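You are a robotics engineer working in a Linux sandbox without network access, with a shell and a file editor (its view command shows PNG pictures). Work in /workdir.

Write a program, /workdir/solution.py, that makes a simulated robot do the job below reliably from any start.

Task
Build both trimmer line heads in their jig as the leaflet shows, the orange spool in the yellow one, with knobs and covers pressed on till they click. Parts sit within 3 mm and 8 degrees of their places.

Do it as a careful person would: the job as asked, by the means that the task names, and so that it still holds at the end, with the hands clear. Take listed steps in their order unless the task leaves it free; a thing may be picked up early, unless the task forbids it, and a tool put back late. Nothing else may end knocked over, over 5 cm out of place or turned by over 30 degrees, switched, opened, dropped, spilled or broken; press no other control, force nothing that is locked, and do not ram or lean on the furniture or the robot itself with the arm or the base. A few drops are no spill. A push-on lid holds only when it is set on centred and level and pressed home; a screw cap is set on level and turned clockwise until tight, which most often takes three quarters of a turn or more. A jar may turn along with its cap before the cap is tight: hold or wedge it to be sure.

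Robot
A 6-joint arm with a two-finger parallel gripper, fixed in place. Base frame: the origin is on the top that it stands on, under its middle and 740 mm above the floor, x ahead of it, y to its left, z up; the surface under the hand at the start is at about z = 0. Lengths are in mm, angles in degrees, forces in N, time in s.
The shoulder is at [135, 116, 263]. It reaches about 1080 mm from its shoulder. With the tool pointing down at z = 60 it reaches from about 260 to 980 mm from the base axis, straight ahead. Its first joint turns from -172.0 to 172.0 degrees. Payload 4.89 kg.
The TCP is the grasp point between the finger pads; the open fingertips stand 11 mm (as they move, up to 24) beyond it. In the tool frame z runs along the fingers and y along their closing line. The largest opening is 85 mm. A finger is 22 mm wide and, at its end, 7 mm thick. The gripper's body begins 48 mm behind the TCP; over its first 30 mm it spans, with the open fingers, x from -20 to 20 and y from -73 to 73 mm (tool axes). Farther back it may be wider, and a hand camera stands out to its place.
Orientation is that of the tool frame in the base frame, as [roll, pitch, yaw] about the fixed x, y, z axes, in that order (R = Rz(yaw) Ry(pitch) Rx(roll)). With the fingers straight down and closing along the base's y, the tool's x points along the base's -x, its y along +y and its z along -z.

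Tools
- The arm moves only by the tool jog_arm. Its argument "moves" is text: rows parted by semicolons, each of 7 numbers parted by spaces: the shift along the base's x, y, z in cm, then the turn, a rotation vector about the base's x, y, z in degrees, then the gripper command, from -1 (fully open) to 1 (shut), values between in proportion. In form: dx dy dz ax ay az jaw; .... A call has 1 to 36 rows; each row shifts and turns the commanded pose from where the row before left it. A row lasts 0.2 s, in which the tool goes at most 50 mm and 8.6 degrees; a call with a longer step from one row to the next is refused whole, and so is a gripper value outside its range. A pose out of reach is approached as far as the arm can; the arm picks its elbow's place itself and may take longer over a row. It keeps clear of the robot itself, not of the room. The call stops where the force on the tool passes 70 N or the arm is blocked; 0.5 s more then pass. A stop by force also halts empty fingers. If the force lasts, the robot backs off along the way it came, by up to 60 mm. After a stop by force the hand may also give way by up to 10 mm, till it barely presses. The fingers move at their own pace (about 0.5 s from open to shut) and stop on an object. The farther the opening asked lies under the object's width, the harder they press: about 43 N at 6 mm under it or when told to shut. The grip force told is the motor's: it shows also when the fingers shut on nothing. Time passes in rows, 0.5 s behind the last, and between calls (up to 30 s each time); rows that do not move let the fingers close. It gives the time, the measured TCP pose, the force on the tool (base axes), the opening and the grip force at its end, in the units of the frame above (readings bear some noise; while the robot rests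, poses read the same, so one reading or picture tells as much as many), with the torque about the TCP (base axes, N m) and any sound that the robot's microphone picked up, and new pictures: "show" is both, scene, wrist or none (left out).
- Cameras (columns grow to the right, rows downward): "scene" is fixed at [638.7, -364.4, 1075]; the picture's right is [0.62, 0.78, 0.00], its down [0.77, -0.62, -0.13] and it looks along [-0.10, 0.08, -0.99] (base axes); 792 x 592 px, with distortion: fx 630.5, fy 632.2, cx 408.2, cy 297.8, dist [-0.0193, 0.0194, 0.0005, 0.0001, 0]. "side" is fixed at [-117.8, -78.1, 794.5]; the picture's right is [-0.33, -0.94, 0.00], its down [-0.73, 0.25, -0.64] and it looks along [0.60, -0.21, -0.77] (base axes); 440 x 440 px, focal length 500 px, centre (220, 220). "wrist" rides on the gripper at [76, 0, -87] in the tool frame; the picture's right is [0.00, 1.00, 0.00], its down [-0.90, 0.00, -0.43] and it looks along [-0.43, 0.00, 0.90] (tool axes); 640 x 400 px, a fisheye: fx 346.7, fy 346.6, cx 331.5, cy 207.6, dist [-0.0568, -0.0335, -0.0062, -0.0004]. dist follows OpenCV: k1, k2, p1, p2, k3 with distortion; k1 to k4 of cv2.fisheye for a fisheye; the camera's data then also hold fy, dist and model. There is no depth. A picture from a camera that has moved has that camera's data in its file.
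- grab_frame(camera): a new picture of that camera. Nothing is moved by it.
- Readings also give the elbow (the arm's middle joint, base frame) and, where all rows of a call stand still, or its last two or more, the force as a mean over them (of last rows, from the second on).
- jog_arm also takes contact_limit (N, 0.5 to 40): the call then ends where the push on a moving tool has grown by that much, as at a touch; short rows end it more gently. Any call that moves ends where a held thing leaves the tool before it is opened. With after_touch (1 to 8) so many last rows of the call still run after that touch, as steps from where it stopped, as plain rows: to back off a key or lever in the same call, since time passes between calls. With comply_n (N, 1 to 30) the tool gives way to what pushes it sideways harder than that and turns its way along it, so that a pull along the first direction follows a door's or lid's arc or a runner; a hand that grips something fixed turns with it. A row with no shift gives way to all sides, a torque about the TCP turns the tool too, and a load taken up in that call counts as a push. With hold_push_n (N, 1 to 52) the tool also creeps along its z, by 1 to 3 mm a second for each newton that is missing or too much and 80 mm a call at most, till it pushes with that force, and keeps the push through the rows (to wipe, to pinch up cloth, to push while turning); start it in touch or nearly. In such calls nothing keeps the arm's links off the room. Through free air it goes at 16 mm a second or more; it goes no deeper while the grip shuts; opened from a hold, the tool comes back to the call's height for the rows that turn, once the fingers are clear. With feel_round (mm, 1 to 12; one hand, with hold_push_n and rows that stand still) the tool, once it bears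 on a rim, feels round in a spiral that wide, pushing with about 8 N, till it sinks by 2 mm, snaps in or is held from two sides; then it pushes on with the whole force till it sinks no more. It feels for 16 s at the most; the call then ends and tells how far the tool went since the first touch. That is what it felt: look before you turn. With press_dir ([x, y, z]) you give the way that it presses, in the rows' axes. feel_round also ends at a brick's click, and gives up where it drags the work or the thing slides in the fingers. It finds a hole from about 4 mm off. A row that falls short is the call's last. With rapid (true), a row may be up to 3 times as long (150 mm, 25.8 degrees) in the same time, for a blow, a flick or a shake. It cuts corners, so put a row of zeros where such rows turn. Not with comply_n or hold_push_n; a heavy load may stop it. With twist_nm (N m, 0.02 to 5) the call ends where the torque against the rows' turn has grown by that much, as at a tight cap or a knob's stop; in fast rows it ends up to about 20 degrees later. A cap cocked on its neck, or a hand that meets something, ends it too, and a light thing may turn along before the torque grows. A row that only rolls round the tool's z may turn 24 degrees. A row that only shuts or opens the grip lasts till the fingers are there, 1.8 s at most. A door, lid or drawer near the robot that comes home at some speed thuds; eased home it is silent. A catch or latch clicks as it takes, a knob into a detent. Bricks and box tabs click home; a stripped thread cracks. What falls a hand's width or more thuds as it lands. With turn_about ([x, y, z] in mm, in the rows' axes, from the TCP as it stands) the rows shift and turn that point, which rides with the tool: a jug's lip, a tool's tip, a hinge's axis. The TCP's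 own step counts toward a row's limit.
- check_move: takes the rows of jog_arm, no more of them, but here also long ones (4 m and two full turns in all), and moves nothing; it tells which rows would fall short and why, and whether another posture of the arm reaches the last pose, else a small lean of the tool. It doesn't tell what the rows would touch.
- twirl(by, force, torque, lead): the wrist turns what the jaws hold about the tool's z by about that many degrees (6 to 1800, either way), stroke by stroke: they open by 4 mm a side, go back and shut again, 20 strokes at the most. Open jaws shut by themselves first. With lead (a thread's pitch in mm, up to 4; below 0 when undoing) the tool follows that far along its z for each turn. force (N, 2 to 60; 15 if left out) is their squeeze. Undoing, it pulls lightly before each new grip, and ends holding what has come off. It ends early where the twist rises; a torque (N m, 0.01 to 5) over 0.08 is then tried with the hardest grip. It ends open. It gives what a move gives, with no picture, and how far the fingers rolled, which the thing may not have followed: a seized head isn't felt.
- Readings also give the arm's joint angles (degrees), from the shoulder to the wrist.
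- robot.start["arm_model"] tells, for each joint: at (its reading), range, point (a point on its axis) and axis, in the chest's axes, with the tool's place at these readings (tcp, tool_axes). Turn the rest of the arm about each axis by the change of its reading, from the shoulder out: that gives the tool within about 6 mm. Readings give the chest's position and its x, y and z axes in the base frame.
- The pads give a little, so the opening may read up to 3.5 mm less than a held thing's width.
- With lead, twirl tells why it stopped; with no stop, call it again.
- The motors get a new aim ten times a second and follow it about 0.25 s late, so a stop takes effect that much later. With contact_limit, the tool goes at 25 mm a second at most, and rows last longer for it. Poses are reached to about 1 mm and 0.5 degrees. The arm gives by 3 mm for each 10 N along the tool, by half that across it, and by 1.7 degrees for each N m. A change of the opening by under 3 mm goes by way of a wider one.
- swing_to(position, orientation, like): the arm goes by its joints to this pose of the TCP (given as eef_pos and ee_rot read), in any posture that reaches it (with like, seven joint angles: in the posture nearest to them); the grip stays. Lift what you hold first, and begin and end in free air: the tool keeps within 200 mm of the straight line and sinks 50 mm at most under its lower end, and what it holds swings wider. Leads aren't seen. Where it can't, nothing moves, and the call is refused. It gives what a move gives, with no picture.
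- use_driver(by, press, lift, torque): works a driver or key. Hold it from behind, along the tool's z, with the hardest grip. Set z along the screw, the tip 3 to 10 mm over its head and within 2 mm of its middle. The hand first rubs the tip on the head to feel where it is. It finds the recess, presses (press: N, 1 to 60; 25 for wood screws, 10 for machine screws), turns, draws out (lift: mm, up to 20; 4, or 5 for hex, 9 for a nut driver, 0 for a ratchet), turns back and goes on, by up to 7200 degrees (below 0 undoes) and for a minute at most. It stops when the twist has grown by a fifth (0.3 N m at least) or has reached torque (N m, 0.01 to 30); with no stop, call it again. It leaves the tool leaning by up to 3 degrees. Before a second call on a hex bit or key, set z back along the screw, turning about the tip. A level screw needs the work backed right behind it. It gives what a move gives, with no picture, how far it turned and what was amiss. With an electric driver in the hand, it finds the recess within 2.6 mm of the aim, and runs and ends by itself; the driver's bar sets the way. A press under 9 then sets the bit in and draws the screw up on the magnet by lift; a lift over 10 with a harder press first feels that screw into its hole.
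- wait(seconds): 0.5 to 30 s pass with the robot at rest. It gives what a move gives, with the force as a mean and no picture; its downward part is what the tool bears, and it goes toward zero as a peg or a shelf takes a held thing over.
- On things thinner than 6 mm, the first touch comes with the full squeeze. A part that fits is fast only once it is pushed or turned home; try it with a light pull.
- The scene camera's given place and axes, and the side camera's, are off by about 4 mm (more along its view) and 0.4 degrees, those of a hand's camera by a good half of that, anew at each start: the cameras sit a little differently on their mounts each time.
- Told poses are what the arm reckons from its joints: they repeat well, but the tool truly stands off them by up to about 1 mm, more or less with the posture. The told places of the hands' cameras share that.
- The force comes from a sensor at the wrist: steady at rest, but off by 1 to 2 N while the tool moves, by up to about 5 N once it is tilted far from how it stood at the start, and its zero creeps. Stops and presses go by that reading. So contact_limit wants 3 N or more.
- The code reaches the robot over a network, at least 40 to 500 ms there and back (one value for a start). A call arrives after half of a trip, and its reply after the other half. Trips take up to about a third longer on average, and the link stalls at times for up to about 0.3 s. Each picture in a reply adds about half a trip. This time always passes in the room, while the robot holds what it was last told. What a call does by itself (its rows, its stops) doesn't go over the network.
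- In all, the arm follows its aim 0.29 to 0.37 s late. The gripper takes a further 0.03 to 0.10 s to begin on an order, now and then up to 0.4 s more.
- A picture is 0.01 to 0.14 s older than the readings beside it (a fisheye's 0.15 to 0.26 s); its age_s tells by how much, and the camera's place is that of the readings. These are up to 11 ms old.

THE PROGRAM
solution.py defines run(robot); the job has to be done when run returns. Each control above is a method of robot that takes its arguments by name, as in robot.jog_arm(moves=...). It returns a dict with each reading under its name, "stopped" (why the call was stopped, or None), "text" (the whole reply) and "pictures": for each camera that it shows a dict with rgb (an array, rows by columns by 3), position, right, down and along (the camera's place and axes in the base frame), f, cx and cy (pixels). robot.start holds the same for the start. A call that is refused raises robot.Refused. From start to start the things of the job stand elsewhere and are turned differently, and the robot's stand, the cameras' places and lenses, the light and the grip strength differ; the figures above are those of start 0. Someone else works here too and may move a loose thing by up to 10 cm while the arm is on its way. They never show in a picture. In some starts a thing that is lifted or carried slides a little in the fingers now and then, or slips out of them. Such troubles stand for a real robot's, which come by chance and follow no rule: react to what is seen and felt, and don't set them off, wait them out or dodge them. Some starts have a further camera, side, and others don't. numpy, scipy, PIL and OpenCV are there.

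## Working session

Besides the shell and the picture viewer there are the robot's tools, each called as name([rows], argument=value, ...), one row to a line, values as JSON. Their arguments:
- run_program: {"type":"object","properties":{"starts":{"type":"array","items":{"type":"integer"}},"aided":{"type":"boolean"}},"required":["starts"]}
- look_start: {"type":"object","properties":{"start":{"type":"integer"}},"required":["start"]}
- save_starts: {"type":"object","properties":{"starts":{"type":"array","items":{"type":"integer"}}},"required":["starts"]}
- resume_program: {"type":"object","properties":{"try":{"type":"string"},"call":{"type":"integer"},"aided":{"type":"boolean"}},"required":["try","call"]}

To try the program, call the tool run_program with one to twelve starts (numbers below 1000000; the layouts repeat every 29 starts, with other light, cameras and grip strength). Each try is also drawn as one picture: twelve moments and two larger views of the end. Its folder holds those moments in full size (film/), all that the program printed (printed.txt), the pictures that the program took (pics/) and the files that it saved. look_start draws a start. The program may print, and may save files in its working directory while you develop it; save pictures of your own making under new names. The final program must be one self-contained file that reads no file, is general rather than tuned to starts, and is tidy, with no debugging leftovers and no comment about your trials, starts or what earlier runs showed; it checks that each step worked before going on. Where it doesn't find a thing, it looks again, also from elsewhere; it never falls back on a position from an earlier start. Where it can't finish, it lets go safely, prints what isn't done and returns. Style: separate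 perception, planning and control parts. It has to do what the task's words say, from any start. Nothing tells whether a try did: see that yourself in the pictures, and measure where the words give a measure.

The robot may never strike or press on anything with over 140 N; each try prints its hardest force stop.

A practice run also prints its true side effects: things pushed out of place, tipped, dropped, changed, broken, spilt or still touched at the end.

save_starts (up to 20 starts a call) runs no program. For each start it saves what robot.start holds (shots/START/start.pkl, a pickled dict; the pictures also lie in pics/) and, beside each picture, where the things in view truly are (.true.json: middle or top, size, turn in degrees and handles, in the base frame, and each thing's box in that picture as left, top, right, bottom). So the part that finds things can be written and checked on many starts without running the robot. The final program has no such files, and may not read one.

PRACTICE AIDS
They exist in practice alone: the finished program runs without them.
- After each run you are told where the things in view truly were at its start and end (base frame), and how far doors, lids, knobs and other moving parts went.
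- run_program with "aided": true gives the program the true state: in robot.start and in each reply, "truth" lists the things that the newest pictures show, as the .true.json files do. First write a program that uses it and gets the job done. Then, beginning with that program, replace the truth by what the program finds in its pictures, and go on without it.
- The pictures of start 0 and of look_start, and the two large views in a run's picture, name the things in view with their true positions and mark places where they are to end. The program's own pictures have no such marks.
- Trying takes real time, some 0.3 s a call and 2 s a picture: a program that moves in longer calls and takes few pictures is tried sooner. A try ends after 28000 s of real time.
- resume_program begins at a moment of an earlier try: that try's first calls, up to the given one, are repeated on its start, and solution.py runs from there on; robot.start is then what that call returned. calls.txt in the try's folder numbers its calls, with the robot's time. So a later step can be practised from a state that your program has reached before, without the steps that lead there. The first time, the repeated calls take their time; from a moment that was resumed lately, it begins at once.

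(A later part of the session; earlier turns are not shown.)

```bash
cd /workdir && ls -la . src dev && wc -l src/* && cat dev/build.sh && cat src/00* src/05*
```

```text
.:
total 120
drwxr-xr-x 11 agent agent  4096 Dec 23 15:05 .
drwxr-xr-x 22 root  root   4096 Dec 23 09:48 ..
drwxr-xr-x  2 agent agent  4096 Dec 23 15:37 dev
drwxr-xr-x  2 agent agent  4096 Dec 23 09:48 pics
drwxr-xr-x 41 agent agent  4096 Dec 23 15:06 runs
drwxr-xr-x 42 agent agent  4096 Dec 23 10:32 shots
-rw-r--r--  1 agent agent 76445 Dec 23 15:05 solution.py
drwxr-xr-x  2 agent agent  4096 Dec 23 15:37 src
drwxr-xr-x  2 agent agent  4096 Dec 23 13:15 src_011
drwxr-xr-x  2 agent agent  4096 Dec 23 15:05 src_014
drwxr-xr-x  3 agent agent  4096 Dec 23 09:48 start0
drwxr-xr-x  2 agent agent  4096 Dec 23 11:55 v

dev:
total 316
drwxr-xr-x  2 agent agent  4096 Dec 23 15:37 .
drwxr-xr-x 11 agent agent  4096 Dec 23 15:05 ..
-rw-r--r--  1 agent agent 17523 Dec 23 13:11 a.pkl
-rw-r--r--  1 agent agent  4330 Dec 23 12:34 a.txt
-rw-r--r--  1 agent agent 16670 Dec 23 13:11 b.pkl
-rw-r--r--  1 agent agent  4363 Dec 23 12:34 b.txt
-rwxr-xr-x  1 agent agent   271 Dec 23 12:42 build.sh
-rw-r--r--  1 agent agent   196 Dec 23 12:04 cal29.pkl
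-rw-r--r--  1 agent agent  2435 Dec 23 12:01 cam.py
-rw-r--r--  1 agent agent  1286 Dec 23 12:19 col.py
-rw-r--r--  1 agent agent   611 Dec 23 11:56 common.py
-rw-r--r--  1 agent agent  1523 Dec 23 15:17 drops.py
-rw-r--r--  1 agent agent  3308 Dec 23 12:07 exp1.py
-rw-r--r--  1 agent agent  1550 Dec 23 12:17 exp2.py
-rw-r--r--  1 agent agent   888 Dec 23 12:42 exp3.py
-rw-r--r--  1 agent agent  2409 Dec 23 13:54 exp4.py
-rw-r--r--  1 agent agent  2200 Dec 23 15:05 exp5.py
-rw-r--r--  1 agent agent  1616 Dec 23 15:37 hooks.py
-rw-r--r--  1 agent agent 13082 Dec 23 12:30 jigs.pkl
-rw-r--r--  1 agent agent   642 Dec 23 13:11 lib.py
-rw-r--r--  1 agent agent  1597 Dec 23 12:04 m2.py
-rw-r--r--  1 agent agent  8518 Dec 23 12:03 measure.py
-rw-r--r--  1 agent agent  1097 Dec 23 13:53 rv.py
-rw-r--r--  1 agent agent   954 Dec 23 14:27 slides.py
-rw-r--r--  1 agent agent 94534 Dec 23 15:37 sol.py
-rw-r--r--  1 agent agent  1275 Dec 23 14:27 summ.py
-rw-r--r--  1 agent agent   776 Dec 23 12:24 t1.py
-rw-r--r--  1 agent agent  1409 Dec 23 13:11 t10.py
-rw-r--r--  1 agent agent   237 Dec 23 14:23 t11.py
-rw-r--r--  1 agent agent  1871 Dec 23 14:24 t12.py
-rw-r--r--  1 agent agent  2132 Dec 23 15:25 t13.py
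-rw-r--r--  1 agent agent  1242 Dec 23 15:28 t14.py
-rw-r--r--  1 agent agent  1720 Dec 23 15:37 t15.py
-rw-r--r--  1 agent agent  1469 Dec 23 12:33 t2.py
-rw-r--r--  1 agent agent   787 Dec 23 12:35 t3.py
-rw-r--r--  1 agent agent  1859 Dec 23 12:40 t4.py
-rw-r--r--  1 agent agent   864 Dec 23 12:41 t5.py
-rw-r--r--  1 agent agent   629 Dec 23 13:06 t6.py
-rw-r--r--  1 agent agent  1489 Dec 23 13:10 t7.py
-rw-r--r--  1 agent agent   613 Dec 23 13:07 t8.py
-rw-r--r--  1 agent agent   767 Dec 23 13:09 t9.py

src:
total 116
drwxr-xr-x  2 agent agent  4096 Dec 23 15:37 .
drwxr-xr-x 11 agent agent  4096 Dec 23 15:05 ..
-rw-r--r--  1 agent agent  2798 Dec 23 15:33 00_head.py
-rw-r--r--  1 agent agent 10290 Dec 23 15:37 05_parts.py
-rw-r--r--  1 agent agent 29066 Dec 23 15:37 10_perception.py
-rw-r--r--  1 agent agent 21859 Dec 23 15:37 20_planning.py
-rw-r--r--  1 agent agent  6038 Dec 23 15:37 30_control.py
-rw-r--r--  1 agent agent  9616 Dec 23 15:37 35_scout.py
-rw-r--r--  1 agent agent 14867 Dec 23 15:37 40_job.py
  105 src/00_head.py
  208 src/05_parts.py
  531 src/10_perception.py
  374 src/20_planning.py
  135 src/30_control.py
  178 src/35_scout.py
  281 src/40_job.py
 1812 total
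#!/bin/bash
# usage: build.sh dev [extra.py] | final
cd /workdir
if [ "$1" = final ]; then cat src/*.py | grep -v '#dev$' > solution.py
else cat src/*.py dev/hooks.py ${2:+"$2"} > solution.py; fi
python3 -m py_compile solution.py && wc -l solution.py; rm -rf __pycache__
"""Builds two trimmer line heads in their jig, in the order of the leaflet.

The file has five parts: geometry, perception (pictures to poses), planning (poses to
clear grasps and paths), control (paths to robot calls) and the job itself.
Lengths are in mm, angles in degrees, forces in N; a pose is a 4 x 4 matrix.
"""
import copy
import functools
import itertools
import re
from dataclasses import dataclass, field

import cv2
import numpy as np
from scipy.spatial.transform import Rotation


class Trouble(Exception):
    """A try did not work out; the text tells what was seen or felt."""


class Impasse(Exception):
    """The job cannot go on."""


# ======================================================================================
# Geometry
# ======================================================================================

UP = np.array([0.0, 0.0, 1.0])


def pose(xyz=(0, 0, 0), turn=(0, 0, 0)):
    """The pose with that origin and that rotation vector."""
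    result = np.eye(4)
    result[:3, :3] = Rotation.from_rotvec(np.asarray(turn, float), degrees=True).as_matrix()
    result[:3, 3] = xyz
    return result


def upright(x, y, z=0.0, yaw=0.0):
    return pose((x, y, z), (0, 0, yaw))


def inverse(frame):
    result = np.eye(4)
    result[:3, :3] = frame[:3, :3].T
    result[:3, 3] = -frame[:3, 3] @ frame[:3, :3]
    return result


def apply(frame, points):
    return np.asarray(points, float) @ frame[:3, :3].T + frame[:3, 3]


def shifted(frame, by):
    result = frame.copy()
    result[:3, 3] += by
    return result


def turn_between(first, second):
    """The rotation vector, in base axes, that turns the first pose into the second."""
    return Rotation.from_matrix(second[:3, :3] @ first[:3, :3].T).as_rotvec(degrees=True)


def yaw_of(frame):
    return np.degrees(np.arctan2(frame[1, 0], frame[0, 0]))


def tilt_of(frame):
    return np.degrees(np.arccos(np.clip(frame[2, 2], -1, 1)))


def wrap(angle, period=360.0):
    return (angle + period / 2) % period - period / 2


def heading(angle):
    return np.array([np.cos(np.radians(angle)), np.sin(np.radians(angle)), 0.0])


def length(vectors):
    return np.linalg.norm(vectors, axis=-1)


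def unit(vectors):
    return vectors / (length(vectors)[..., None] + 1e-12)


def apart(first, second):
    """The level distance between two poses."""
    return length(first[:2, 3] - second[:2, 3])


def hand_pose(xyz, yaw, lean=0.0):
    """The tool pointing down with its camera towards yaw; lean tips it about its closing line."""
    return pose(xyz, (0, 0, yaw)) @ pose(turn=(180, 0, 0)) @ pose(turn=(0, lean, 0))


def fingertip(opening):
    """How far the fingertips stand beyond the TCP: they swing forward as they close."""
    return np.sqrt(57.0 ** 2 - (opening / 2 - 5.5) ** 2) - 32.6


# ---- The parts: each has its origin under the middle of its foot. ----------------------

def arc(radius, z, count, middle=0.0, half=180.0, x=0.0):
    """Points along a level arc, each with its tangent."""
    angles = np.radians(middle + half * ((np.arange(count) + 0.5) / count * 2 - 1))
    cos, sin, zero = np.cos(angles), np.sin(angles), np.zeros(count)
    return np.stack([x + radius * cos, radius * sin, z + zero, -sin, cos, zero], axis=1)


def segment(start, end, count):
    """Points along a straight edge, kept off its corners, each with its tangent."""
    start, end = np.array(start, float), np.array(end, float)
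    along = ((np.arange(count) + 1.0) / (count + 1))[:, None]
    return np.hstack([start + along * (end - start), np.tile(unit(end - start), (count, 1))])


def circles(spacing, *rounds):
    """Points along level circles, each circle given as its radius and height."""
    return np.vstack([arc(radius, z, int(2 * np.pi * radius / spacing)) for radius, z in rounds])


def mirrored(edges):
    """The edges of one quadrant, mirrored into all four."""
    return np.vstack([np.vstack(edges) * [u, v, 1, u, v, 1] for u in (1, -1) for v in (1, -1)])


def spots(*edges):
    return np.vstack(edges)[:, :3]


def in_tube(points, inner, outer, low, high, x=0.0):
    """Which points lie inside a tube; its skin is left out, so that it hides no edge of its own."""
    radius, z = np.hypot(points[..., 0] - x, points[..., 1]), points[..., 2]
    return (radius >= inner + (0.3 if inner else 0)) & (radius < outer - 0.3) & (z > low + 0.1) & (z < high - 0.3)


@dataclass(eq=False)
class Shape:
    """What a thing looks like: edges, outlines of upright cylinders, and tinted surface spots."""
    edges: np.ndarray
    solid: callable
    barrels: list = field(default_factory=list)     # radius, lower end, upper end
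    tint: str = "thing"
    inside: np.ndarray = None                       # spots that show the tint
    outside: np.ndarray = None                      # spots that do not

    def edges_from(self, eye):
        edges = [self.edges]
        for radius, low, high in self.barrels:
            swing = np.degrees(np.arccos(min(1.0, radius / (length(eye[:2]) + 1e-9))))
            for side in (swing, -swing):
                foot = radius * heading(np.degrees(np.arctan2(eye[1], eye[0])) + side)
                edges.append(segment(foot + low * UP, foot + high * UP, int((high - low) / 2.5)))
        return np.vstack(edges)


RING_X = 67.9                       # the yellow ring's middle in the jig; the red one is opposite
PLATE_HALF, PLATE_TOP, RING_TOP = np.array([132.0, 71.0]), 10.3, 16.8
SLOT_X, SLOT_HALF, SILL, RIM, POST, CUP_FLOOR = 39.15, 6.9, 12.8, 34.0, 27.8, 4.1


def ring_solid(points):
    return in_tube(points, 42.4, 49.0, 0, RING_TOP) & (abs(points[..., 0]) > 6.9)


def jig_solid(points):
    plate = (abs(points[..., :2]) < PLATE_HALF).all(axis=-1) & (points[..., 2] < PLATE_TOP - 0.6)
    return plate | ring_solid(points - [RING_X, 0, 0]) | ring_solid(points + [RING_X, 0, 0])


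def housing_solid(points):
    wall = in_tube(points, 38.2, 42.0, 0, RIM) & ((abs(points[..., 1]) > SLOT_HALF + 0.3) | (points[..., 2] < SILL - 0.3))
    return wall | in_tube(points, 0, 6.0, 0, POST) | in_tube(points, 0, 42.0, 0, CUP_FLOOR)


def eyelet_solid(points):
    x, y = abs(points[..., 0]), abs(points[..., 1])
    return (x < 5.2) & (abs(points[..., 2] - 8) < 7.5) & ((y < 6.0) | ((x > 3.3) & (y < 9.4)))


RING = Shape(
    edges=mirrored([arc(42.4, RING_TOP, 14, 39, 39), arc(49.0, RING_TOP, 14, 39, 39),
                    segment((6.65, 42.2, RING_TOP), (6.65, 48.3, RING_TOP), 4)]),
    solid=ring_solid)
JIG = Shape(
    edges=np.vstack([RING.edges + [x, 0, 0, 0, 0, 0] for x in (RING_X, -RING_X)]),
    solid=jig_solid)
HOUSING = Shape(
    edges=np.vstack([arc(6.05, POST, 12), mirrored([
        arc(38.2, RIM, 14, 52, 38), arc(42.0, RIM, 14, 52, 38), arc(42.0, 0, 6, 38, 38),
        arc(38.2, SILL, 2, 4, 4), arc(42.0, SILL, 2, 4, 4),
        segment((37.6, SLOT_HALF, RIM), (41.4, SLOT_HALF, RIM), 3),
        segment((37.6, SLOT_HALF, SILL), (37.6, SLOT_HALF, RIM), 4),
        segment((41.4, SLOT_HALF, SILL), (41.4, SLOT_HALF, RIM), 4),
        segment((5.8, 42.5, 11.4), (5.8, 48.9, 11.4), 2), segment((0, 48.9, 11.4), (5.8, 48.9, 11.4), 2)])]),
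    solid=housing_solid,
    inside=spots(arc(40, RIM, 8, 90, 70), arc(40, RIM, 8, -90, 70), arc(22, CUP_FLOOR, 8), arc(3, POST, 8)),
    outside=spots(arc(55, 0, 24)))
EYELET = Shape(
    edges=mirrored([segment((5.45, -0.7, 15.8), (5.45, 9.7, 15.8), 6), segment((3.0, 6.3, 15.8), (3.0, 9.7, 15.8), 2),
                    segment((3.0, 9.7, 15.8), (5.45, 9.7, 15.8), 2), segment((-0.7, 6.3, 15.8), (3.0, 6.3, 15.8), 3)]),
    solid=eyelet_solid, tint="metal",
    inside=spots(mirrored([segment((4.2, -1, 15.8), (4.2, 10.5, 15.8), 5), segment((1, -1, 15.8), (1, 6.5, 15.8), 4)])),
    outside=spots(mirrored([segment((7.3, -1, 15.8), (7.3, 11, 15.8), 5), segment((-1, 8.4, 15.8), (2, 8.4, 15.8), 3),
                            segment((0, 12, 15.8), (7, 12, 15.8), 2)])))
SPRING = Shape(
    edges=np.vstack([arc(9.2, 15.4, 36), arc(7.3, 15.4, 24), arc(9.2, 1.0, 16)]),
    solid=lambda points: in_tube(points, 7.3, 9.2, 0, 15.4),
    inside=spots(arc(8.2, 15.4, 24), arc(9.0, 7, 12)), outside=spots(arc(12.5, 15.4, 16), arc(12.5, 0, 16)))
SPOOL = Shape(
    edges=np.vstack([arc(29.5, 21.0, 56), arc(29.4, 0, 32), arc(10.0, 38.0, 24), arc(10.0, 21.0, 12)]),
    solid=lambda points: in_tube(points, 0, 29.5, 0, 21.0) | in_tube(points, 0, 10.0, 0, 38.0),
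    barrels=[(10.0, 21.0, 38.0)], inside=spots(arc(22, 21, 16), arc(5, 39, 8)), outside=spots(arc(38, 0, 24)))
KNOB = Shape(
    edges=np.vstack([arc(16.4, 19.2, 40), arc(16.4, 0, 40)]),
    solid=lambda points: in_tube(points, 0, 16.4, 0, 19.2) | in_tube(points, 0, 13.5, 0, 24.0),
    barrels=[(16.4, 0, 19.2)], inside=spots(arc(5, 24, 6), arc(11, 24, 14)), outside=spots(arc(23, 0, 24)))
COVER = Shape(
    edges=np.vstack([arc(44.8, 6.3, 56), arc(44.8, 0, 32), arc(24.0, 17.7, 28), arc(18.3, 17.7, 28), arc(18.3, 5.4, 20)]),
    solid=lambda points: in_tube(points, 18.3, 44.8, 5.4, 6.6) | in_tube(points, 18.3, 24.0, 5.4, 17.7)
    | in_tube(points, 42, 44.8, 0, 6.3),
    inside=spots(arc(35, 6.3, 16), arc(21, 17.7, 8)), outside=spots(arc(53, 0, 24), arc(7, 0, 12)))


# The same parts with all their edges, for when they may lie in any way.
WHOLE_HOUSING = Shape(circles(3.0, (38.2, RIM), (42.0, RIM), (42.0, 0), (6.0, POST), (6.0, CUP_FLOOR), (38.2, CUP_FLOOR)),
                      HOUSING.solid, [(42.0, 0, RIM), (6.0, CUP_FLOOR, POST)])
WHOLE_EYELET = Shape(
    np.vstack([EYELET.edges, EYELET.edges - [0, 0, 15.1, 0, 0, 0],
               mirrored([segment((x, y, -1), (x, y, 17.5), 10) for x, y in ((5.45, 9.7), (3.0, 9.7), (3.0, 6.3))]),
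               *(circles(1.5, (3.6, x), (1.9, x))[:, [2, 1, 0, 5, 4, 3]] + [0, 0, 8.25, 0, 0, 0] for x in (5.5, -5.5))]),
    EYELET.solid)
WHOLE_SPRING = Shape(circles(1.6, (7.3, 0.5), (7.3, 15.4), *((9.2, z) for z in np.linspace(0.5, 15.4, 6))),
                     SPRING.solid, [(9.2, 0, 16.0)])
WHOLE_SPOOL = Shape(circles(3.0, (29.5, 21.0), (29.5, 0), (10.0, 39.0), (10.0, 21.0), (10.0, 0)),
                    SPOOL.solid, [(10.0, 21.0, 39.0), (29.0, 0, 21.0)],
                    tint="paper", inside=spots(arc(20, -0.2, 12), arc(5, 39, 6)), outside=spots(arc(22, 21, 12)))
WHOLE_KNOB = Shape(circles(2.0, (16.4, 19.2), (16.4, 0), (10.3, 0), (12.0, 24.0)), KNOB.solid, [(16.4, 0, 19.2)])
WHOLE_COVER = Shape(circles(3.0, (44.8, 6.3), (44.8, 0), (24.0, 17.7), (24.0, 6.6), (18.3, 17.7), (18.3, 5.4)),
                    COVER.solid, [(24.0, 6.6, 17.7)])


@dataclass(eq=False)
class Kind:
    """A kind of part: its looks, its size, and where it is gripped."""
    name: str
    shape: Shape
    whole: Shape
    radius: float
    height: float
    grip_width: float
    grip_height: float      # of the fingertips over its foot
    handles: list           # the stretches of it that can be pinched: radius, lower end, upper end
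    least_score: float
    keyed: bool = False     # its turn about the upright matters
    reversible: bool = False    # it is the same upside down


KINDS = {kind.name: kind for kind in (
    Kind("housing", HOUSING, WHOLE_HOUSING, 49.0, 34.0, 12.0, 12.0, [(6.0, 13.0, POST)], 0.6, keyed=True),
    Kind("eyelet", EYELET, WHOLE_EYELET, 11.4, 16.5, 11.0, 4.0, [(11.4, 0.5, 16.0)], 0.55, keyed=True, reversible=True),
    Kind("spring", SPRING, WHOLE_SPRING, 9.5, 16.0, 18.4, 3.5, [(9.3, 0.0, 16.0)], 0.47, reversible=True),
    Kind("spool", SPOOL, WHOLE_SPOOL, 29.5, 40.0, 20.0, 23.5, [(10.0, 24.0, 40.0), (29.5, 0.0, 21.0)], 0.55),
    Kind("knob", KNOB, WHOLE_KNOB, 17.5, 24.0, 33.0, 6.0, [(16.5, 0.0, 17.0)], 0.6),
    Kind("cover", COVER, WHOLE_COVER, 45.5, 19.0, 47.0, 8.5, [(23.7, 9.0, 17.7)], 0.57))}


@dataclass(eq=False)
class Part:
    kind: Kind
    colour: str             # empty for the kinds whose parts are all alike
    pose: np.ndarray
    score: float = 0.0      # how much it looked like its kind
    grain: float = 0.0      # the size of a pixel where it was seen
    setbacks: int = 0       # how often the hand failed to take it
    astray: bool = False    # it does not stand upright on the table

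    def __str__(self):
        return f"{self.colour} {self.kind.name}".strip()

    @property
    def middle(self):
        return apply(self.pose, self.kind.height / 2 * UP)

    @property
    def hull(self):
        return apply(self.pose, self.kind.whole.edges[:, :3])

    @property
    def radius(self):
        return length((self.hull - self.middle)[:, :2]).max() if self.astray else self.kind.radius

    @property
    def tilt(self):
        return abs(wrap(tilt_of(self.pose), 180)) if self.kind.reversible else tilt_of(self.pose)

    @property
    def top(self):
        return self.hull[:, 2].max() + 1.0


# The leaflet leans back from its lower edge, which is its frame's x axis; y points behind it.
LEAFLET_HALF, LEAFLET_DEPTH, LEAFLET_HEIGHT = 210.0, 190.0, 265.0
# The plate that the robot stands on, as its two corners, and the camera post on that plate.
PLINTH = np.array([[-117.0, -218.0, 68.0], [153.0, 125.0, 101.0]])
CAMERA_POST = np.array([-85.0, -170.0])
```

```bash
cd /workdir && cat src/10*
```

```text
# ======================================================================================
# Perception
# ======================================================================================

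TABLE_COLOUR = np.array([112.0, 140.0, 104.0], np.float32)   # every picture is balanced to this


def ramp(values, low, high):
    return np.clip((values - low) / (high - low), 0, 1)


def ray_hits_box(origin, ends, low, high):
    """Which of the lines from the origin to the ends pass through the box."""
    along = ends - origin
    along = np.where(abs(along) < 1e-9, 1e-9, along)
    first, second = (np.asarray(low) - origin) / along, (np.asarray(high) - origin) / along
    enter, leave = np.minimum(first, second).max(axis=-1), np.maximum(first, second).min(axis=-1)
    return (enter < leave) & (enter < 1) & (leave > 0)


def told_camera(picture):
    camera = pose(picture["position"])
    camera[:3, :3] = Rotation.from_matrix(np.stack([picture[axis] for axis in ("right", "down", "along")], axis=1)).as_matrix()
    return camera


class View:
    """One picture with its camera. The hand camera is placed by the tool pose and its mount on the tool."""

    def __init__(self, picture, tool=None, opening=0.0, mount=None):
        self.tool, self.opening = tool, opening
        self.camera = told_camera(picture) if mount is None else tool @ mount
        self.focal = np.array([picture["f"], picture.get("fy", picture["f"])])
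        self.centre = np.array([picture["cx"], picture["cy"]])
        self.fisheye = picture.get("model") == "fisheye"
        self.dist = np.asarray(picture.get("dist", np.zeros(5)), float)
        self._read_colours(np.ascontiguousarray(picture["rgb"], np.uint8))

    def _read_colours(self, rgb):
        hsv = cv2.cvtColor(rgb, cv2.COLOR_RGB2HSV)
        green = cv2.inRange(hsv, (32, 25, 40), (85, 130, 255)) > 0
        table = np.median(rgb[green], axis=0) if green.sum() > 2000 else TABLE_COLOUR
        self.image = cv2.GaussianBlur(rgb.astype(np.float32) * np.float32(TABLE_COLOUR / table), (0, 0), 0.7)
        hue, self.saturation, value = cv2.split(cv2.cvtColor(self.image, cv2.COLOR_RGB2HSV))
        self.hue, self.value = wrap(hue - 100) + 100, value
        small = cv2.resize(np.uint8(np.clip(value, 0, 255)), None, fx=0.125, fy=0.125, interpolation=cv2.INTER_AREA)
        around = cv2.resize(cv2.medianBlur(small, 25), value.shape[::-1]).astype(np.float32)
        table = (ramp(self.hue, 80, 92) * ramp(self.hue, 150, 135) * ramp(self.saturation, 0.1, 0.17)
                 * ramp(self.saturation, 0.42, 0.34) * ramp(value / (around + 1), 0.3, 0.42))
        red, green, blue = cv2.split(self.image)
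        metal = ramp((red + blue) / 2 - 0.77 * green, 5, 26) * ramp(self.saturation, 0.55, 0.4)
        self.tints = {
            "table": table, "thing": 1 - table, "metal": metal,
            "paper": (1 - table) * ramp(value, 90, 120) * ramp(self.saturation, 0.45, 0.3),
            "yellow": ramp(self.hue, 25, 33) * ramp(self.hue, 90, 78) * ramp(self.saturation, 0.15, 0.4),
            "red": ramp(self.hue, -45, -30) * ramp(self.hue, 20, 10) * ramp(self.saturation, 0.1, 0.35)}
        scale = 1 / (8 * (self.image.mean(axis=2, keepdims=True) + 40))
        across, down = (cv2.Sobel(self.image, cv2.CV_32F, *way) * scale for way in ((1, 0), (0, 1)))
        self.structure = np.dstack([(a * b).sum(axis=2) for a, b in ((across, across), (across, down), (down, down))])

    def blurred(self, pixels):
        """The same view with wider edges, for coarse searches."""
        view = copy.copy(self)
        view.structure = cv2.GaussianBlur(self.structure, (0, 0), pixels)
        return view

    @property
    def eye(self):
        return self.camera[:3, 3]

    def project(self, points, camera=None):
        local = apply(inverse(self.camera if camera is None else camera), points)
        flat, k = local[..., :2], self.dist
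        if self.fisheye:
            off_axis = length(flat) + 1e-9
            angle = np.minimum(np.arctan2(off_axis, local[..., 2]), 1.3)
            flat = flat * (angle * np.polyval([*k[3::-1], 1], angle ** 2) / off_axis)[..., None]
        else:
            flat = np.clip(flat / np.maximum(local[..., 2:], 1.0), -1.5, 1.5)
            flat = flat * np.polyval([k[4], k[1], k[0], 1], (flat ** 2).sum(axis=-1, keepdims=True))
        return flat * self.focal + self.centre

    def pixel_size(self, point):
        return length(point - self.eye) / self.focal[0]

    def shows(self, points):
        """Which points lie in the picture, and behind neither the fingers nor the plinth."""
        pixels = self.project(points)
        shown = (pixels > 3).all(axis=-1) & (pixels < np.array(self.value.shape[::-1]) - 4).all(axis=-1)
        shown &= ~ray_hits_box(self.eye, points, *PLINTH)
        if self.tool is None:
            return shown
        shown &= length(pixels - self.centre) < 315
        to_tool = inverse(self.tool)
        eye, ends = apply(to_tool, self.eye), apply(to_tool, points)
        shown &= eye[0] - ends[..., 0] < 1.04 * (ends[..., 2] - eye[2])       # beyond lies the hand's body
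        ends[..., 1] = abs(ends[..., 1])
        gap, tip = self.opening / 2 - 0.5, fingertip(self.opening)
        for low, high in (((-12, gap, tip - 38), (12, gap + 10, tip + 1.5)),
                          ((-10, gap, tip - 40), (10, gap + 19, tip - 5)),
                          ((-21, gap - 1, -80), (21, 76, tip - 34))):
            shown &= ~ray_hits_box(eye, ends, low, high)
        return shown

    def sample(self, layer, pixels):
        """The layer's values at these pixels, of which there may be a list or a table."""
        pixels = np.asarray(pixels, np.float32)
        table = pixels if pixels.ndim == 3 else pixels[None]
        values = cv2.remap(layer, table, None, cv2.INTER_LINEAR, borderMode=cv2.BORDER_REPLICATE)
        return values if pixels.ndim == 3 else values[0]

    def edge_strength(self, pixels, normals):
        """From 0 to 1: how clearly an edge with that normal passes through each pixel."""
        uu, uv, vv = np.moveaxis(self.sample(self.structure, pixels), -1, 0)
        u, v = normals[..., 0], normals[..., 1]
        across = np.maximum(uu * u * u + 2 * uv * u * v + vv * v * v, 0)
        contrast = np.maximum(np.sqrt(across) - np.sqrt(np.maximum(uu + vv - across, 0)), 0)
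        return contrast / (contrast + 0.06)


# ---- Fitting shapes to pictures --------------------------------------------------------

def in_sight(view, shape, frame, local_points, blockers=(), beyond=0.0):
    """Which points of a thing the view shows; blockers are shapes with poses that may hide them.

    With beyond, the line of sight has to stay free that far behind the points.
    """
    points = apply(frame, local_points)
    shown = view.shows(points)
    rays = points[:, None] + unit(view.eye - points)[:, None] * np.arange(0.8 - beyond, 85, 1.0)[:, None]
    for other, where in [(shape, frame), *blockers]:
        shown &= ~other.solid(apply(inverse(where), rays)).any(axis=1)
    return shown


def visible_edges(view, shape, frame, blockers=()):
    """The edge points that the view shows: in the thing's frame, as pixels, and their normals."""
    edges = shape.edges_from(apply(inverse(frame), view.eye))
    edges = edges[in_sight(view, shape, frame, edges[:, :3], blockers)]
    pixels = view.project(apply(frame, edges[:, :3]))
    tangents = view.project(apply(frame, edges[:, :3] + edges[:, 3:] * 0.2)) - pixels
    clear = length(tangents) > 0.04 / view.pixel_size(frame[:3, 3])
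    return edges[clear, :3], pixels[clear], unit(tangents[clear])[:, ::-1] * [1, -1]


def shifted_pixels(view, points, shifts):
    """For each small shift, the pixels of the points."""
    pixels = view.project(points)
    slopes = np.stack([view.project(points + axis) - pixels for axis in np.eye(3)])
    return np.float32(pixels) + np.tensordot(np.float32(shifts), np.float32(slopes), 1)


def likeness(view, shape, frame, shifts=np.zeros((1, 3)), blockers=(), tinted=True):
    """From 0 to 1, for each shift of the pose: how much the picture looks like the shape there."""
    def mean_tint(local_points, beyond=0.0):
        shown = apply(frame, local_points[in_sight(view, shape, frame, local_points, blockers, beyond)])
        return view.sample(view.tints[shape.tint], shifted_pixels(view, shown, shifts)).mean(axis=1) if len(shown) > 2 else 0.5

    points, _, normals = visible_edges(view, shape, frame, blockers)
    if len(points) < 0.2 * len(shape.edges):
        return np.zeros(len(shifts))
    edges = view.edge_strength(shifted_pixels(view, apply(frame, points), shifts), normals).mean(axis=1)
    if not tinted or shape.inside is None:
        return edges
    return 0.65 * edges + 0.35 * (mean_tint(shape.inside) - mean_tint(shape.outside, 30))


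def evidence(view, shape, frame, shifts=np.zeros((1, 3)), blockers=()):
    """For each shift of the pose: how much of the picture's edges the shape explains, less what it claims in vain."""
    points, pixels, normals = visible_edges(view, shape, frame, blockers)
    if not len(points):
        return np.zeros(len(shifts))
    spacing = length(shape.edges[1, :3] - shape.edges[0, :3]) / view.pixel_size(frame[:3, 3])
    offsets = pixels[:, None] - pixels
    across = (offsets * normals).sum(axis=-1)
    overlap = np.exp(-(across / 1.8) ** 2 - ((offsets ** 2).sum(axis=-1) - across ** 2) / spacing ** 2) * (normals @ normals.T) ** 2
    strengths = view.edge_strength(shifted_pixels(view, apply(frame, points), shifts), np.float32(normals))
    return (strengths - 0.25) @ (spacing * view.pixel_size(frame[:3, 3]) / overlap.sum(axis=1))


def scan(view, shape, frames, reach, axes=np.eye(3)[:2], **options):
    """The best of the poses, each tried at shifts of up to reach along two axes, and its likeness."""
    count = int(np.ceil(reach / (1.1 * view.pixel_size(frames[0][:3, 3]))))
    steps = np.linspace(-reach, reach, 2 * min(count, 24) + 1)
    shifts = np.array(list(itertools.product(steps, steps))) @ axes
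    best, best_score = frames[0], -1.0
    for frame in frames:
        scores = likeness(view, shape, frame, shifts, **options)
        if scores.max() > best_score:
            best, best_score = shifted(frame, shifts[scores.argmax()]), float(scores.max())
    return best, best_score


def match_edges(view, shape, frame, width, blockers=()):
    """Pairs edge points of the shape with the picture's edges within width pixels of them."""
    points, pixels, normals = visible_edges(view, shape, frame, blockers)
    if not len(points):
        return points, pixels, normals, np.zeros(0)
    offsets = np.arange(-width - 1, width + 1.01, 0.25)
    profiles = view.sample(view.image, pixels[:, None] + normals[:, None] * offsets[:, None])
    slopes, offsets = length(profiles[:, 4:] - profiles[:, :-4]), offsets[3:-3]
    left, middle, right = slopes[:, :-2], slopes[:, 1:-1], slopes[:, 2:]
    peaks = np.where((middle >= left) & (middle >= right), middle, 0)
    chosen = np.arange(len(points)), (np.sqrt(peaks) * np.exp(-(offsets / width) ** 2)).argmax(axis=1)
    bend = np.minimum(left[chosen] - 2 * middle[chosen] + right[chosen], -1e-6)
    found = offsets[chosen[1]] + 0.25 * np.clip(0.5 * (left[chosen] - right[chosen]) / bend, -1, 1)
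    contrast = peaks[chosen] / (profiles.mean(axis=(1, 2)) + 40)
    return points, pixels + normals * found[:, None], normals, ramp(contrast, 0.015, 0.12)


def solve(match, residuals, spreads, widths):
    """Robust Gauss-Newton steps, matching edges anew at each search width.

    The unknowns start at zero, and are expected to lie within about their spreads of it.
    """
    spreads = np.asarray(spreads, float)
    unknowns = np.zeros(len(spreads))
    for width in widths:
        matches = match(unknowns, width)
        strength = np.concatenate([weights for *_, weights in matches])
        for _ in range(2):
            misses = residuals(unknowns, matches)
            slopes = np.stack([(residuals(unknowns + step, matches) - misses) * 100
                               for step in np.eye(len(spreads)) / 100], axis=1)
            weighted = slopes.T * strength / (1 + (misses / (0.2 * width + 0.1)) ** 2)
            unknowns -= np.linalg.solve(weighted @ slopes + np.diag(spreads ** -2),
                                        weighted @ misses + unknowns * spreads ** -2)
    return unknowns


def edge_misses(view, frame, matches, camera=None):
    points, pixels, normals, _ = matches
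    return ((view.project(apply(frame, points), camera) - pixels) * normals).sum(axis=1)


ON_TABLE = (3, 3, 0.01, 0.01, 0.01, 8)      # spreads of a fit: along, then about, the thing's axes
ON_TABLE_TWO_VIEWS = (3, 3, 0.7, 0.01, 0.01, 8)
ANY_WAY = (2, 2, 2, 3, 3, 3)


def fit(views, shape, frame, spreads=ON_TABLE, widths=(3, 2, 1.5, 1.5), blockers=()):
    """Refines a pose so that the shape's edges fall on those in the views."""
    def moved(unknowns):
        return frame @ pose(unknowns[:3], unknowns[3:])

    def match(unknowns, width):
        return [match_edges(view, shape, moved(unknowns), width, blockers) for view in views]

    def residuals(unknowns, matches):
        return np.concatenate([edge_misses(view, moved(unknowns), pairs) for view, pairs in zip(views, matches)])

    return moved(solve(match, residuals, spreads, widths))


def calibrate(views, jig, mount):
    """Refines the jig's pose and the hand camera's mount, from views all round the jig."""
    def as_seen(view):
        frame = jig
        for reach, depths in ((12, range(-15, 16, 3)), (3, range(-2, 3))):
            frame, _ = scan(view, JIG, [shifted(frame, depth * UP) for depth in depths], reach)
        return fit([view], JIG, frame, (3, 3, 3, 0.3, 0.3, 2))

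    def placed(unknowns):
        return jig @ upright(*unknowns[6:8], yaw=unknowns[8]), mount @ pose(unknowns[:3], unknowns[3:6])

    def match(unknowns, width):
        if width > 3:
            return first_matches
        frame, camera = placed(unknowns)
        for view in views:
            view.camera = view.tool @ camera
        return [match_edges(view, JIG, frame, width) for view in views]

    def residuals(unknowns, matches):
        frame, camera = placed(unknowns)
        return np.concatenate([edge_misses(view, frame, pairs, view.tool @ camera) for view, pairs in zip(views, matches)])

    first_matches = [match_edges(view, JIG, as_seen(view), 1.5) for view in views]
    return placed(solve(match, residuals, (2, 2, 3, 0.1, 0.1, 0.1, 10, 10, 3), (40, 15, 5, 3, 2, 1.5, 1.5)))


# ---- Finding things --------------------------------------------------------------------

class TopView:
    """A view redrawn from above, as if all that it shows lay at one height."""

    def __init__(self, view, middle, half, height, step=2.0):
        self.view, self.step = view, step
        steps = np.arange(-half, half + 0.1, step)
        x, y = np.meshgrid(middle[0] + steps, middle[1] + steps)
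        self.points = np.dstack([x, y, np.full_like(x, height)])
        self.pixels = view.project(self.points)
        self.known = view.shows(self.points).astype(np.float32)

    def mean(self, tint, outer, inner=0.0, least_known=0.45):
        """The mean tint over a disc or ring round each place; NaN where too little of it is known."""
        steps = np.arange(-np.ceil(outer / self.step), np.ceil(outer / self.step) + 1) * self.step
        radius = np.hypot(*np.meshgrid(steps, steps))
        kernel = np.float32((radius <= outer) & (radius >= inner))
        tinted = self.view.sample(self.view.tints[tint], self.pixels) * self.known
        total, known = (cv2.filter2D(layer, -1, kernel / kernel.sum(), borderType=cv2.BORDER_CONSTANT)
                        for layer in (tinted, self.known))
        return np.where(known > least_known, total / np.maximum(known, least_known), np.nan)

    def peaks(self, scores, least, spacing, count=12):
        """The places of the highest scores, best first."""
        scores, found = np.nan_to_num(scores, nan=-1.0), []
        while len(found) < count and scores.max() > least:
            row, column = np.unravel_index(scores.argmax(), scores.shape)
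            found.append(self.points[row, column])
            cv2.circle(scores, (int(column), int(row)), int(spacing / self.step), -1.0, -1)
        return found


def find_jig(views):
    """The jig's pose, from its yellow and its red ring, or None."""
    best, best_score = None, 0.3
    for view in views:
        top = TopView(view, (300, -250), 800, RING_TOP, 2.5)
        rings = {}
        for colour in ("yellow", "red"):
            scores = top.mean(colour, 49, 42) - top.mean(colour, 35) - top.mean("table", 35) - top.mean(colour, 62, 55)
            rings[colour] = top.peaks(scores, 0.08, 40, 4)
        for colour, side in (("yellow", 1), ("red", -1)):
            for ring in rings[colour]:
                frames = [upright(*ring[:2], yaw=yaw) @ pose((-side * RING_X, 0, 0)) for yaw in range(0, 360, 3)]
                plain = [view.sample(view.tints["table"], view.project(apply(frame, JIG.edges[::4, :3] * [1, 0.6, 1]))).mean()
                         for frame in frames]
                frames = [frame for frame, table in zip(frames, plain) if table < min(plain) + 0.05 < 0.2]
                if frames:
                    frame = fit([view], JIG, scan(view, JIG, frames, 4)[0])
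                    score = likeness(view, JIG, frame)[0] * view.shows(apply(frame, JIG.edges[:, :3])).mean()
                    if score > best_score and rings_match(view, frame):
                        best, best_score = frame, score
    return best


def rings_match(view, jig):
    """Whether the jig's yellow and red ring are where this pose has them."""
    first, second = (view.project(apply(jig, spots(arc(45.7, RING_TOP, 40, x=x)))) for x in (RING_X, -RING_X))
    lead = view.tints["yellow"] - view.tints["red"]
    return view.sample(lead, first).mean() - view.sample(lead, second).mean() > 0.3


def find_leaflet(views, jig, guess=None):
    """The pose of the leaflet that stands behind the jig, from the borders of its face, or None.

    A guess is refined, as far as the views allow.
    """
    slope = unit(np.array([0, LEAFLET_DEPTH, LEAFLET_HEIGHT]))
    along, up = np.linspace(-200, 200, 16)[:, None] * [1.0, 0, 0], np.linspace(10, 130, 8)[:, None] * slope

    def score(frames, inset):
        borders = [(along, slope)] + [(up + [side * LEAFLET_HALF, 0, 0], np.array([-side, 0, 0])) for side in (1, -1)]
        total = np.zeros((len(frames), 3))
        for index, (points, inward) in enumerate(borders):
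            inner, outer = ((points + way * inset * inward) @ frames[:, :3, :3].transpose(0, 2, 1) + frames[:, None, :3, 3]
                            for way in (1, -1))
            for view in views:
                paper, table = view.tints["paper"], view.tints["table"]
                match = view.sample(paper, view.project(inner)) * view.sample(table, view.project(outer))
                total[:, index] += (match * view.shows(inner) * view.shows(outer)).mean(axis=1)
        return total

    best = jig @ upright(0, -280, yaw=180) if guess is None else guess
    stages = [((260, 170, 8), (41, 35, 5), 9), ((24, 16, 3), (13, 13, 7), 4), ((5, 4, 0.8), (7, 7, 5), 2)]
    for halves, counts, inset in stages[:2] if guess is None else stages[1:]:
        grid = itertools.product(*(np.linspace(-half, half, count) for half, count in zip(halves, counts)))
        frames = np.array([best @ upright(x, y, yaw=yaw) for x, y, yaw in grid])
        scores = score(frames, inset)
        chosen = (scores @ [2, 1, 1] - 0.001 * length(frames[:, :3, 3] - best[:3, 3])).argmax()
        best = frames[chosen]
    front, left, right = scores[chosen]
    return best if front > 0.4 and (guess is not None or max(left, right) > 0.3) else guess


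def behind_leaflet(view, leaflet, points):
    """Which points the leaflet hides or covers."""
    slope = np.degrees(np.arctan2(LEAFLET_HEIGHT, LEAFLET_DEPTH))
    to_face = inverse(leaflet @ pose(turn=(slope, 0, 0)))
    size = np.hypot(LEAFLET_DEPTH, LEAFLET_HEIGHT)
    hidden = ray_hits_box(apply(to_face, view.eye), apply(to_face, points),
                          (-LEAFLET_HALF - 7, -7, -4), (LEAFLET_HALF + 7, size + 7, 4))
    local = apply(inverse(leaflet), points)
    return hidden | ((abs(local[..., 0]) < LEAFLET_HALF + 7) & (local[..., 1] > -5))


def colour_of(view, kind, frame):
    """The part's colour: empty for the kinds that have but one, None if it is not this kind's."""
    shown = kind.shape.inside[in_sight(view, kind.shape, frame, kind.shape.inside)]
    if len(shown) < 0.6 * len(kind.shape.inside):
        return None
    pixels = view.project(apply(frame, shown))
    hue, saturation, value = (view.sample(layer, pixels) for layer in (view.hue, view.saturation, view.value))
    if kind.name == "knob":
        return "" if np.median(value) < 85 and np.median(saturation) < 0.45 else None
    if kind.name in ("eyelet", "spring"):
        return "" if np.median(saturation) < 0.4 else None
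    hue = np.median(hue[saturation >= np.median(saturation)])
    if np.percentile(saturation, 80) < 0.12 or np.median(value) < 35:
        return None
    if kind.name == "spool":
        stem = view.sample(view.saturation, view.project(apply(frame, spots(arc(5, 39, 8)))))
        return None if np.median(stem) > 0.3 else "orange" if 5 < hue < 60 else "green" if 95 < hue < 160 else None
    return "red" if -45 < hue < 20 else "yellow" if 25 < hue < 90 else None


def recognise(view, kind, place, reach):
    """The upright part of this kind that fits best within reach of the place, or None."""
    turns = range(0, 180, 10) if kind.name == "eyelet" else [0]
    frame, _ = scan(view, kind.shape, [upright(*place[:2], yaw=yaw) for yaw in turns], reach)
    if kind.name == "housing":
        frame, _ = scan(view, kind.shape, [frame @ pose(turn=(0, 0, yaw)) for yaw in range(0, 180, 3)], 0.8)
    frame = fit([view], kind.shape, frame)
    colour = colour_of(view, kind, frame)
    if colour is None:
        return None
    return Part(kind, colour, frame, float(likeness(view, kind.shape, frame)[0]), view.pixel_size(frame[:3, 3]))


def identify(view, kinds, place, reach):
    """The upright part of one of these kinds that stands within reach of the place, or None."""
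    parts = [recognise(view, kind, place, reach) for kind in kinds]
    return max((part for part in parts if part and part.score > part.kind.least_score), key=lambda part: part.score, default=None)


def find_parts(view, jig, leaflet, middle, half):
    """The loose, upright parts that the view shows in a square round the middle."""
    top = TopView(view, middle, half + 60, 12.0)
    on_jig = abs(apply(inverse(jig), top.points)[..., :2]) < PLATE_HALF + 2
    top.known *= ~on_jig.all(axis=-1) & ~behind_leaflet(view, leaflet, top.points)
    found = []
    for names, radius, margin, fill, reach in ((("housing", "cover"), 43, 16, 0.6, 12), (("spool",), 29, 16, 0.3, 14),
                                               (("knob",), 16, 13, 0.7, 8), (("eyelet", "spring"), 10, 10, 0.25, 6)):
        bare = top.mean("table", radius + margin + 8, radius + margin, least_known=0.5)
        scores = top.mean("thing", radius, least_known=0.8) * ramp(bare, 0.55, 0.8)
        for place in top.peaks(scores, fill, 2 * radius, count=16):
            if max(abs(place[:2] - middle[:2])) < half and all(apart(pose(place), part.pose) > part.kind.radius + 5 for part in found):
                found += filter(None, [identify(view, [KINDS[name] for name in names], place, reach)])
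    return found


def attitudes(kind):
    """Ways in which a part may be turned, about 12 degrees apart."""
    if kind.name == "eyelet":
        return [pose(turn=(0, 0, yaw)) @ pose(turn=lean) @ pose(turn=face) for face in ((0, 0, 0), (90, 0, 0), (0, 90, 0))
                for lean in ((0, 0, 0), (25, 0, 0), (-25, 0, 0), (0, 25, 0), (0, -25, 0)) for yaw in range(0, 180, 10)]
    most = 90 if kind.reversible else 60 if kind.radius > 40 else 180
    return [pose(turn=tilt * heading(side)) for tilt in np.linspace(0, most, most // 12 + 1)
            for side in np.linspace(0, 360, int(1.5 + 29 * np.sin(np.radians(tilt))), endpoint=False)]


def merit(views, part, blockers=()):
    return np.mean([evidence(view, part.kind.whole, part.pose, blockers=blockers)[0] for view in views])


def find_lying(views, kind, place, blockers=()):
    """The part of this kind, turned in any way near the place, that best explains the views; or None."""
    shape, step, reach = kind.whole, 0.4 + 0.05 * kind.radius, 10 + 0.4 * kind.radius
    coarse = [view.blurred(0.45 * step / view.pixel_size(place)) for view in views]
    across, nudges = np.arange(-reach, reach + 0.1, step), (-step / 2, 0, step / 2)
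    wide = np.array(list(itertools.product(across, across, (-14, 0, 14))))
    deep = np.array(list(itertools.product(nudges, nudges, np.arange(-40, 41, step))))
    parts = []
    for view in coarse:
        axes = np.array([(1, 0, 0), (0, 1, 0), (view.eye - place) / (view.eye - place)[2]])
        trials = []
        for turn in attitudes(kind):
            frame = pose(place) @ turn @ pose(-kind.height / 2 * UP)
            scores = evidence(view, shape, frame, wide @ axes)
            trials.append((scores.max(), shifted(frame, wide[scores.argmax()] @ axes)))
        for _, frame in sorted(trials, key=lambda trial: -trial[0])[:10]:
            scores = sum(evidence(other, shape, frame, deep @ axes) for other in coarse)
            frame = fit(views, shape, shifted(frame, deep[scores.argmax()] @ axes), (2, 2, 2, 6, 6, 6), (5, 4, 3, 2, 1.5), blockers)
            score = np.mean([likeness(other, shape, frame, blockers=blockers)[0] for other in views])
            parts.append(Part(kind, "", frame, score, astray=True))
    parts = [part for part in parts if part.score > 0.33 and -5 < part.hull[:, 2].min() < 70]
    best = max(parts, key=lambda part: merit(views, part, blockers), default=None)
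    note('lying', best and (best.middle, tilt_of(best.pose), best.score, merit(views, best, blockers) / kind.radius))  #dev
    return best if best and merit(views, best, blockers) > 0.8 * kind.radius else None


def find_strays(view, jig, leaflet, parts, before=None):
    """The places on the table, and the radii, of patches that are neither table nor jig nor one of these parts.

    Given an earlier view from the same place, they are the things that have come since, on the jig too.
    """
    top = TopView(view, view.eye, 1.1 * view.eye[2], 0.0, 1.5)

    def covered(frame, half, height):
        return ray_hits_box(apply(inverse(frame), view.eye), apply(inverse(frame), top.points), (*-half, -3), (*half, height + 2))

    known = (top.known > 0) & ~behind_leaflet(view, leaflet, top.points)
    strange = known & (view.sample(view.tints["thing"], top.pixels) > 0.5)
    if before is None:
        strange &= ~covered(jig, PLATE_HALF + 3, PLATE_TOP)
        for part in parts:
            strange &= ~covered(part.pose, np.full(2, part.kind.radius + 2), part.kind.height)
    else:
        new, old = (each.sample(each.image, each.project(top.points)) for each in (view, before))
        change = np.maximum(cv2.erode(old, None) - new, new - cv2.dilate(old, None))
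        strange &= (change > 8 + 0.1 * np.minimum(new, old)).any(axis=-1)
    _, _, boxes, middles = cv2.connectedComponentsWithStats(np.uint8(cv2.blur(np.float32(strange), (11, 11)) > 0.22))
    strays = []
    for (left, upper, width, height, area), (column, row) in zip(boxes[1:], middles[1:]):
        round_it = np.pad(known, 8)[upper:upper + height + 16, left:left + width + 16]
        if round_it.mean() > 0.85:
            strays.append((top.points[int(row), int(column)], top.step * np.sqrt(area / np.pi)))
    return strays


def held_pose(view, part):
    """Where in the tool frame the held part is, if it hangs as deep and as level as it did; and its likeness there."""
    shape, frame = part.kind.shape, view.tool @ part.pose
    turns = range(-12, 13, 2) if part.kind.name == "housing" else [0]      # its round post may turn in the fingers
    across = np.outer((1, 0.2), (1, 1, 1)) * (Rotation.from_euler("z", yaw_of(view.tool), degrees=True).as_matrix().T[:2])
    frame, _ = scan(view, shape, [frame @ pose(turn=(0, 0, turn)) for turn in turns], 3.0, across, tinted=False)
    frame = fit([view], shape, frame, (1, 1, 0.01, 0.01, 0.01, 3 if len(turns) > 1 else 0.01))
    return inverse(view.tool) @ frame, likeness(view, shape, frame, tinted=False)[0]


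def table_test(view):
    """A test of whether the view shows bare table within a radius of each place."""
    def is_bare(places, radius):
        disc = np.vstack([spots(arc(share * radius, 0, 14)) for share in (0.15, 0.45, 0.75, 1.0)])
        points = places[:, None] + disc
        tints = view.sample(view.tints["table"], view.project(points))
        return (tints.mean(axis=1) > 0.9) & view.shows(points).all(axis=1)
    return is_bare
```

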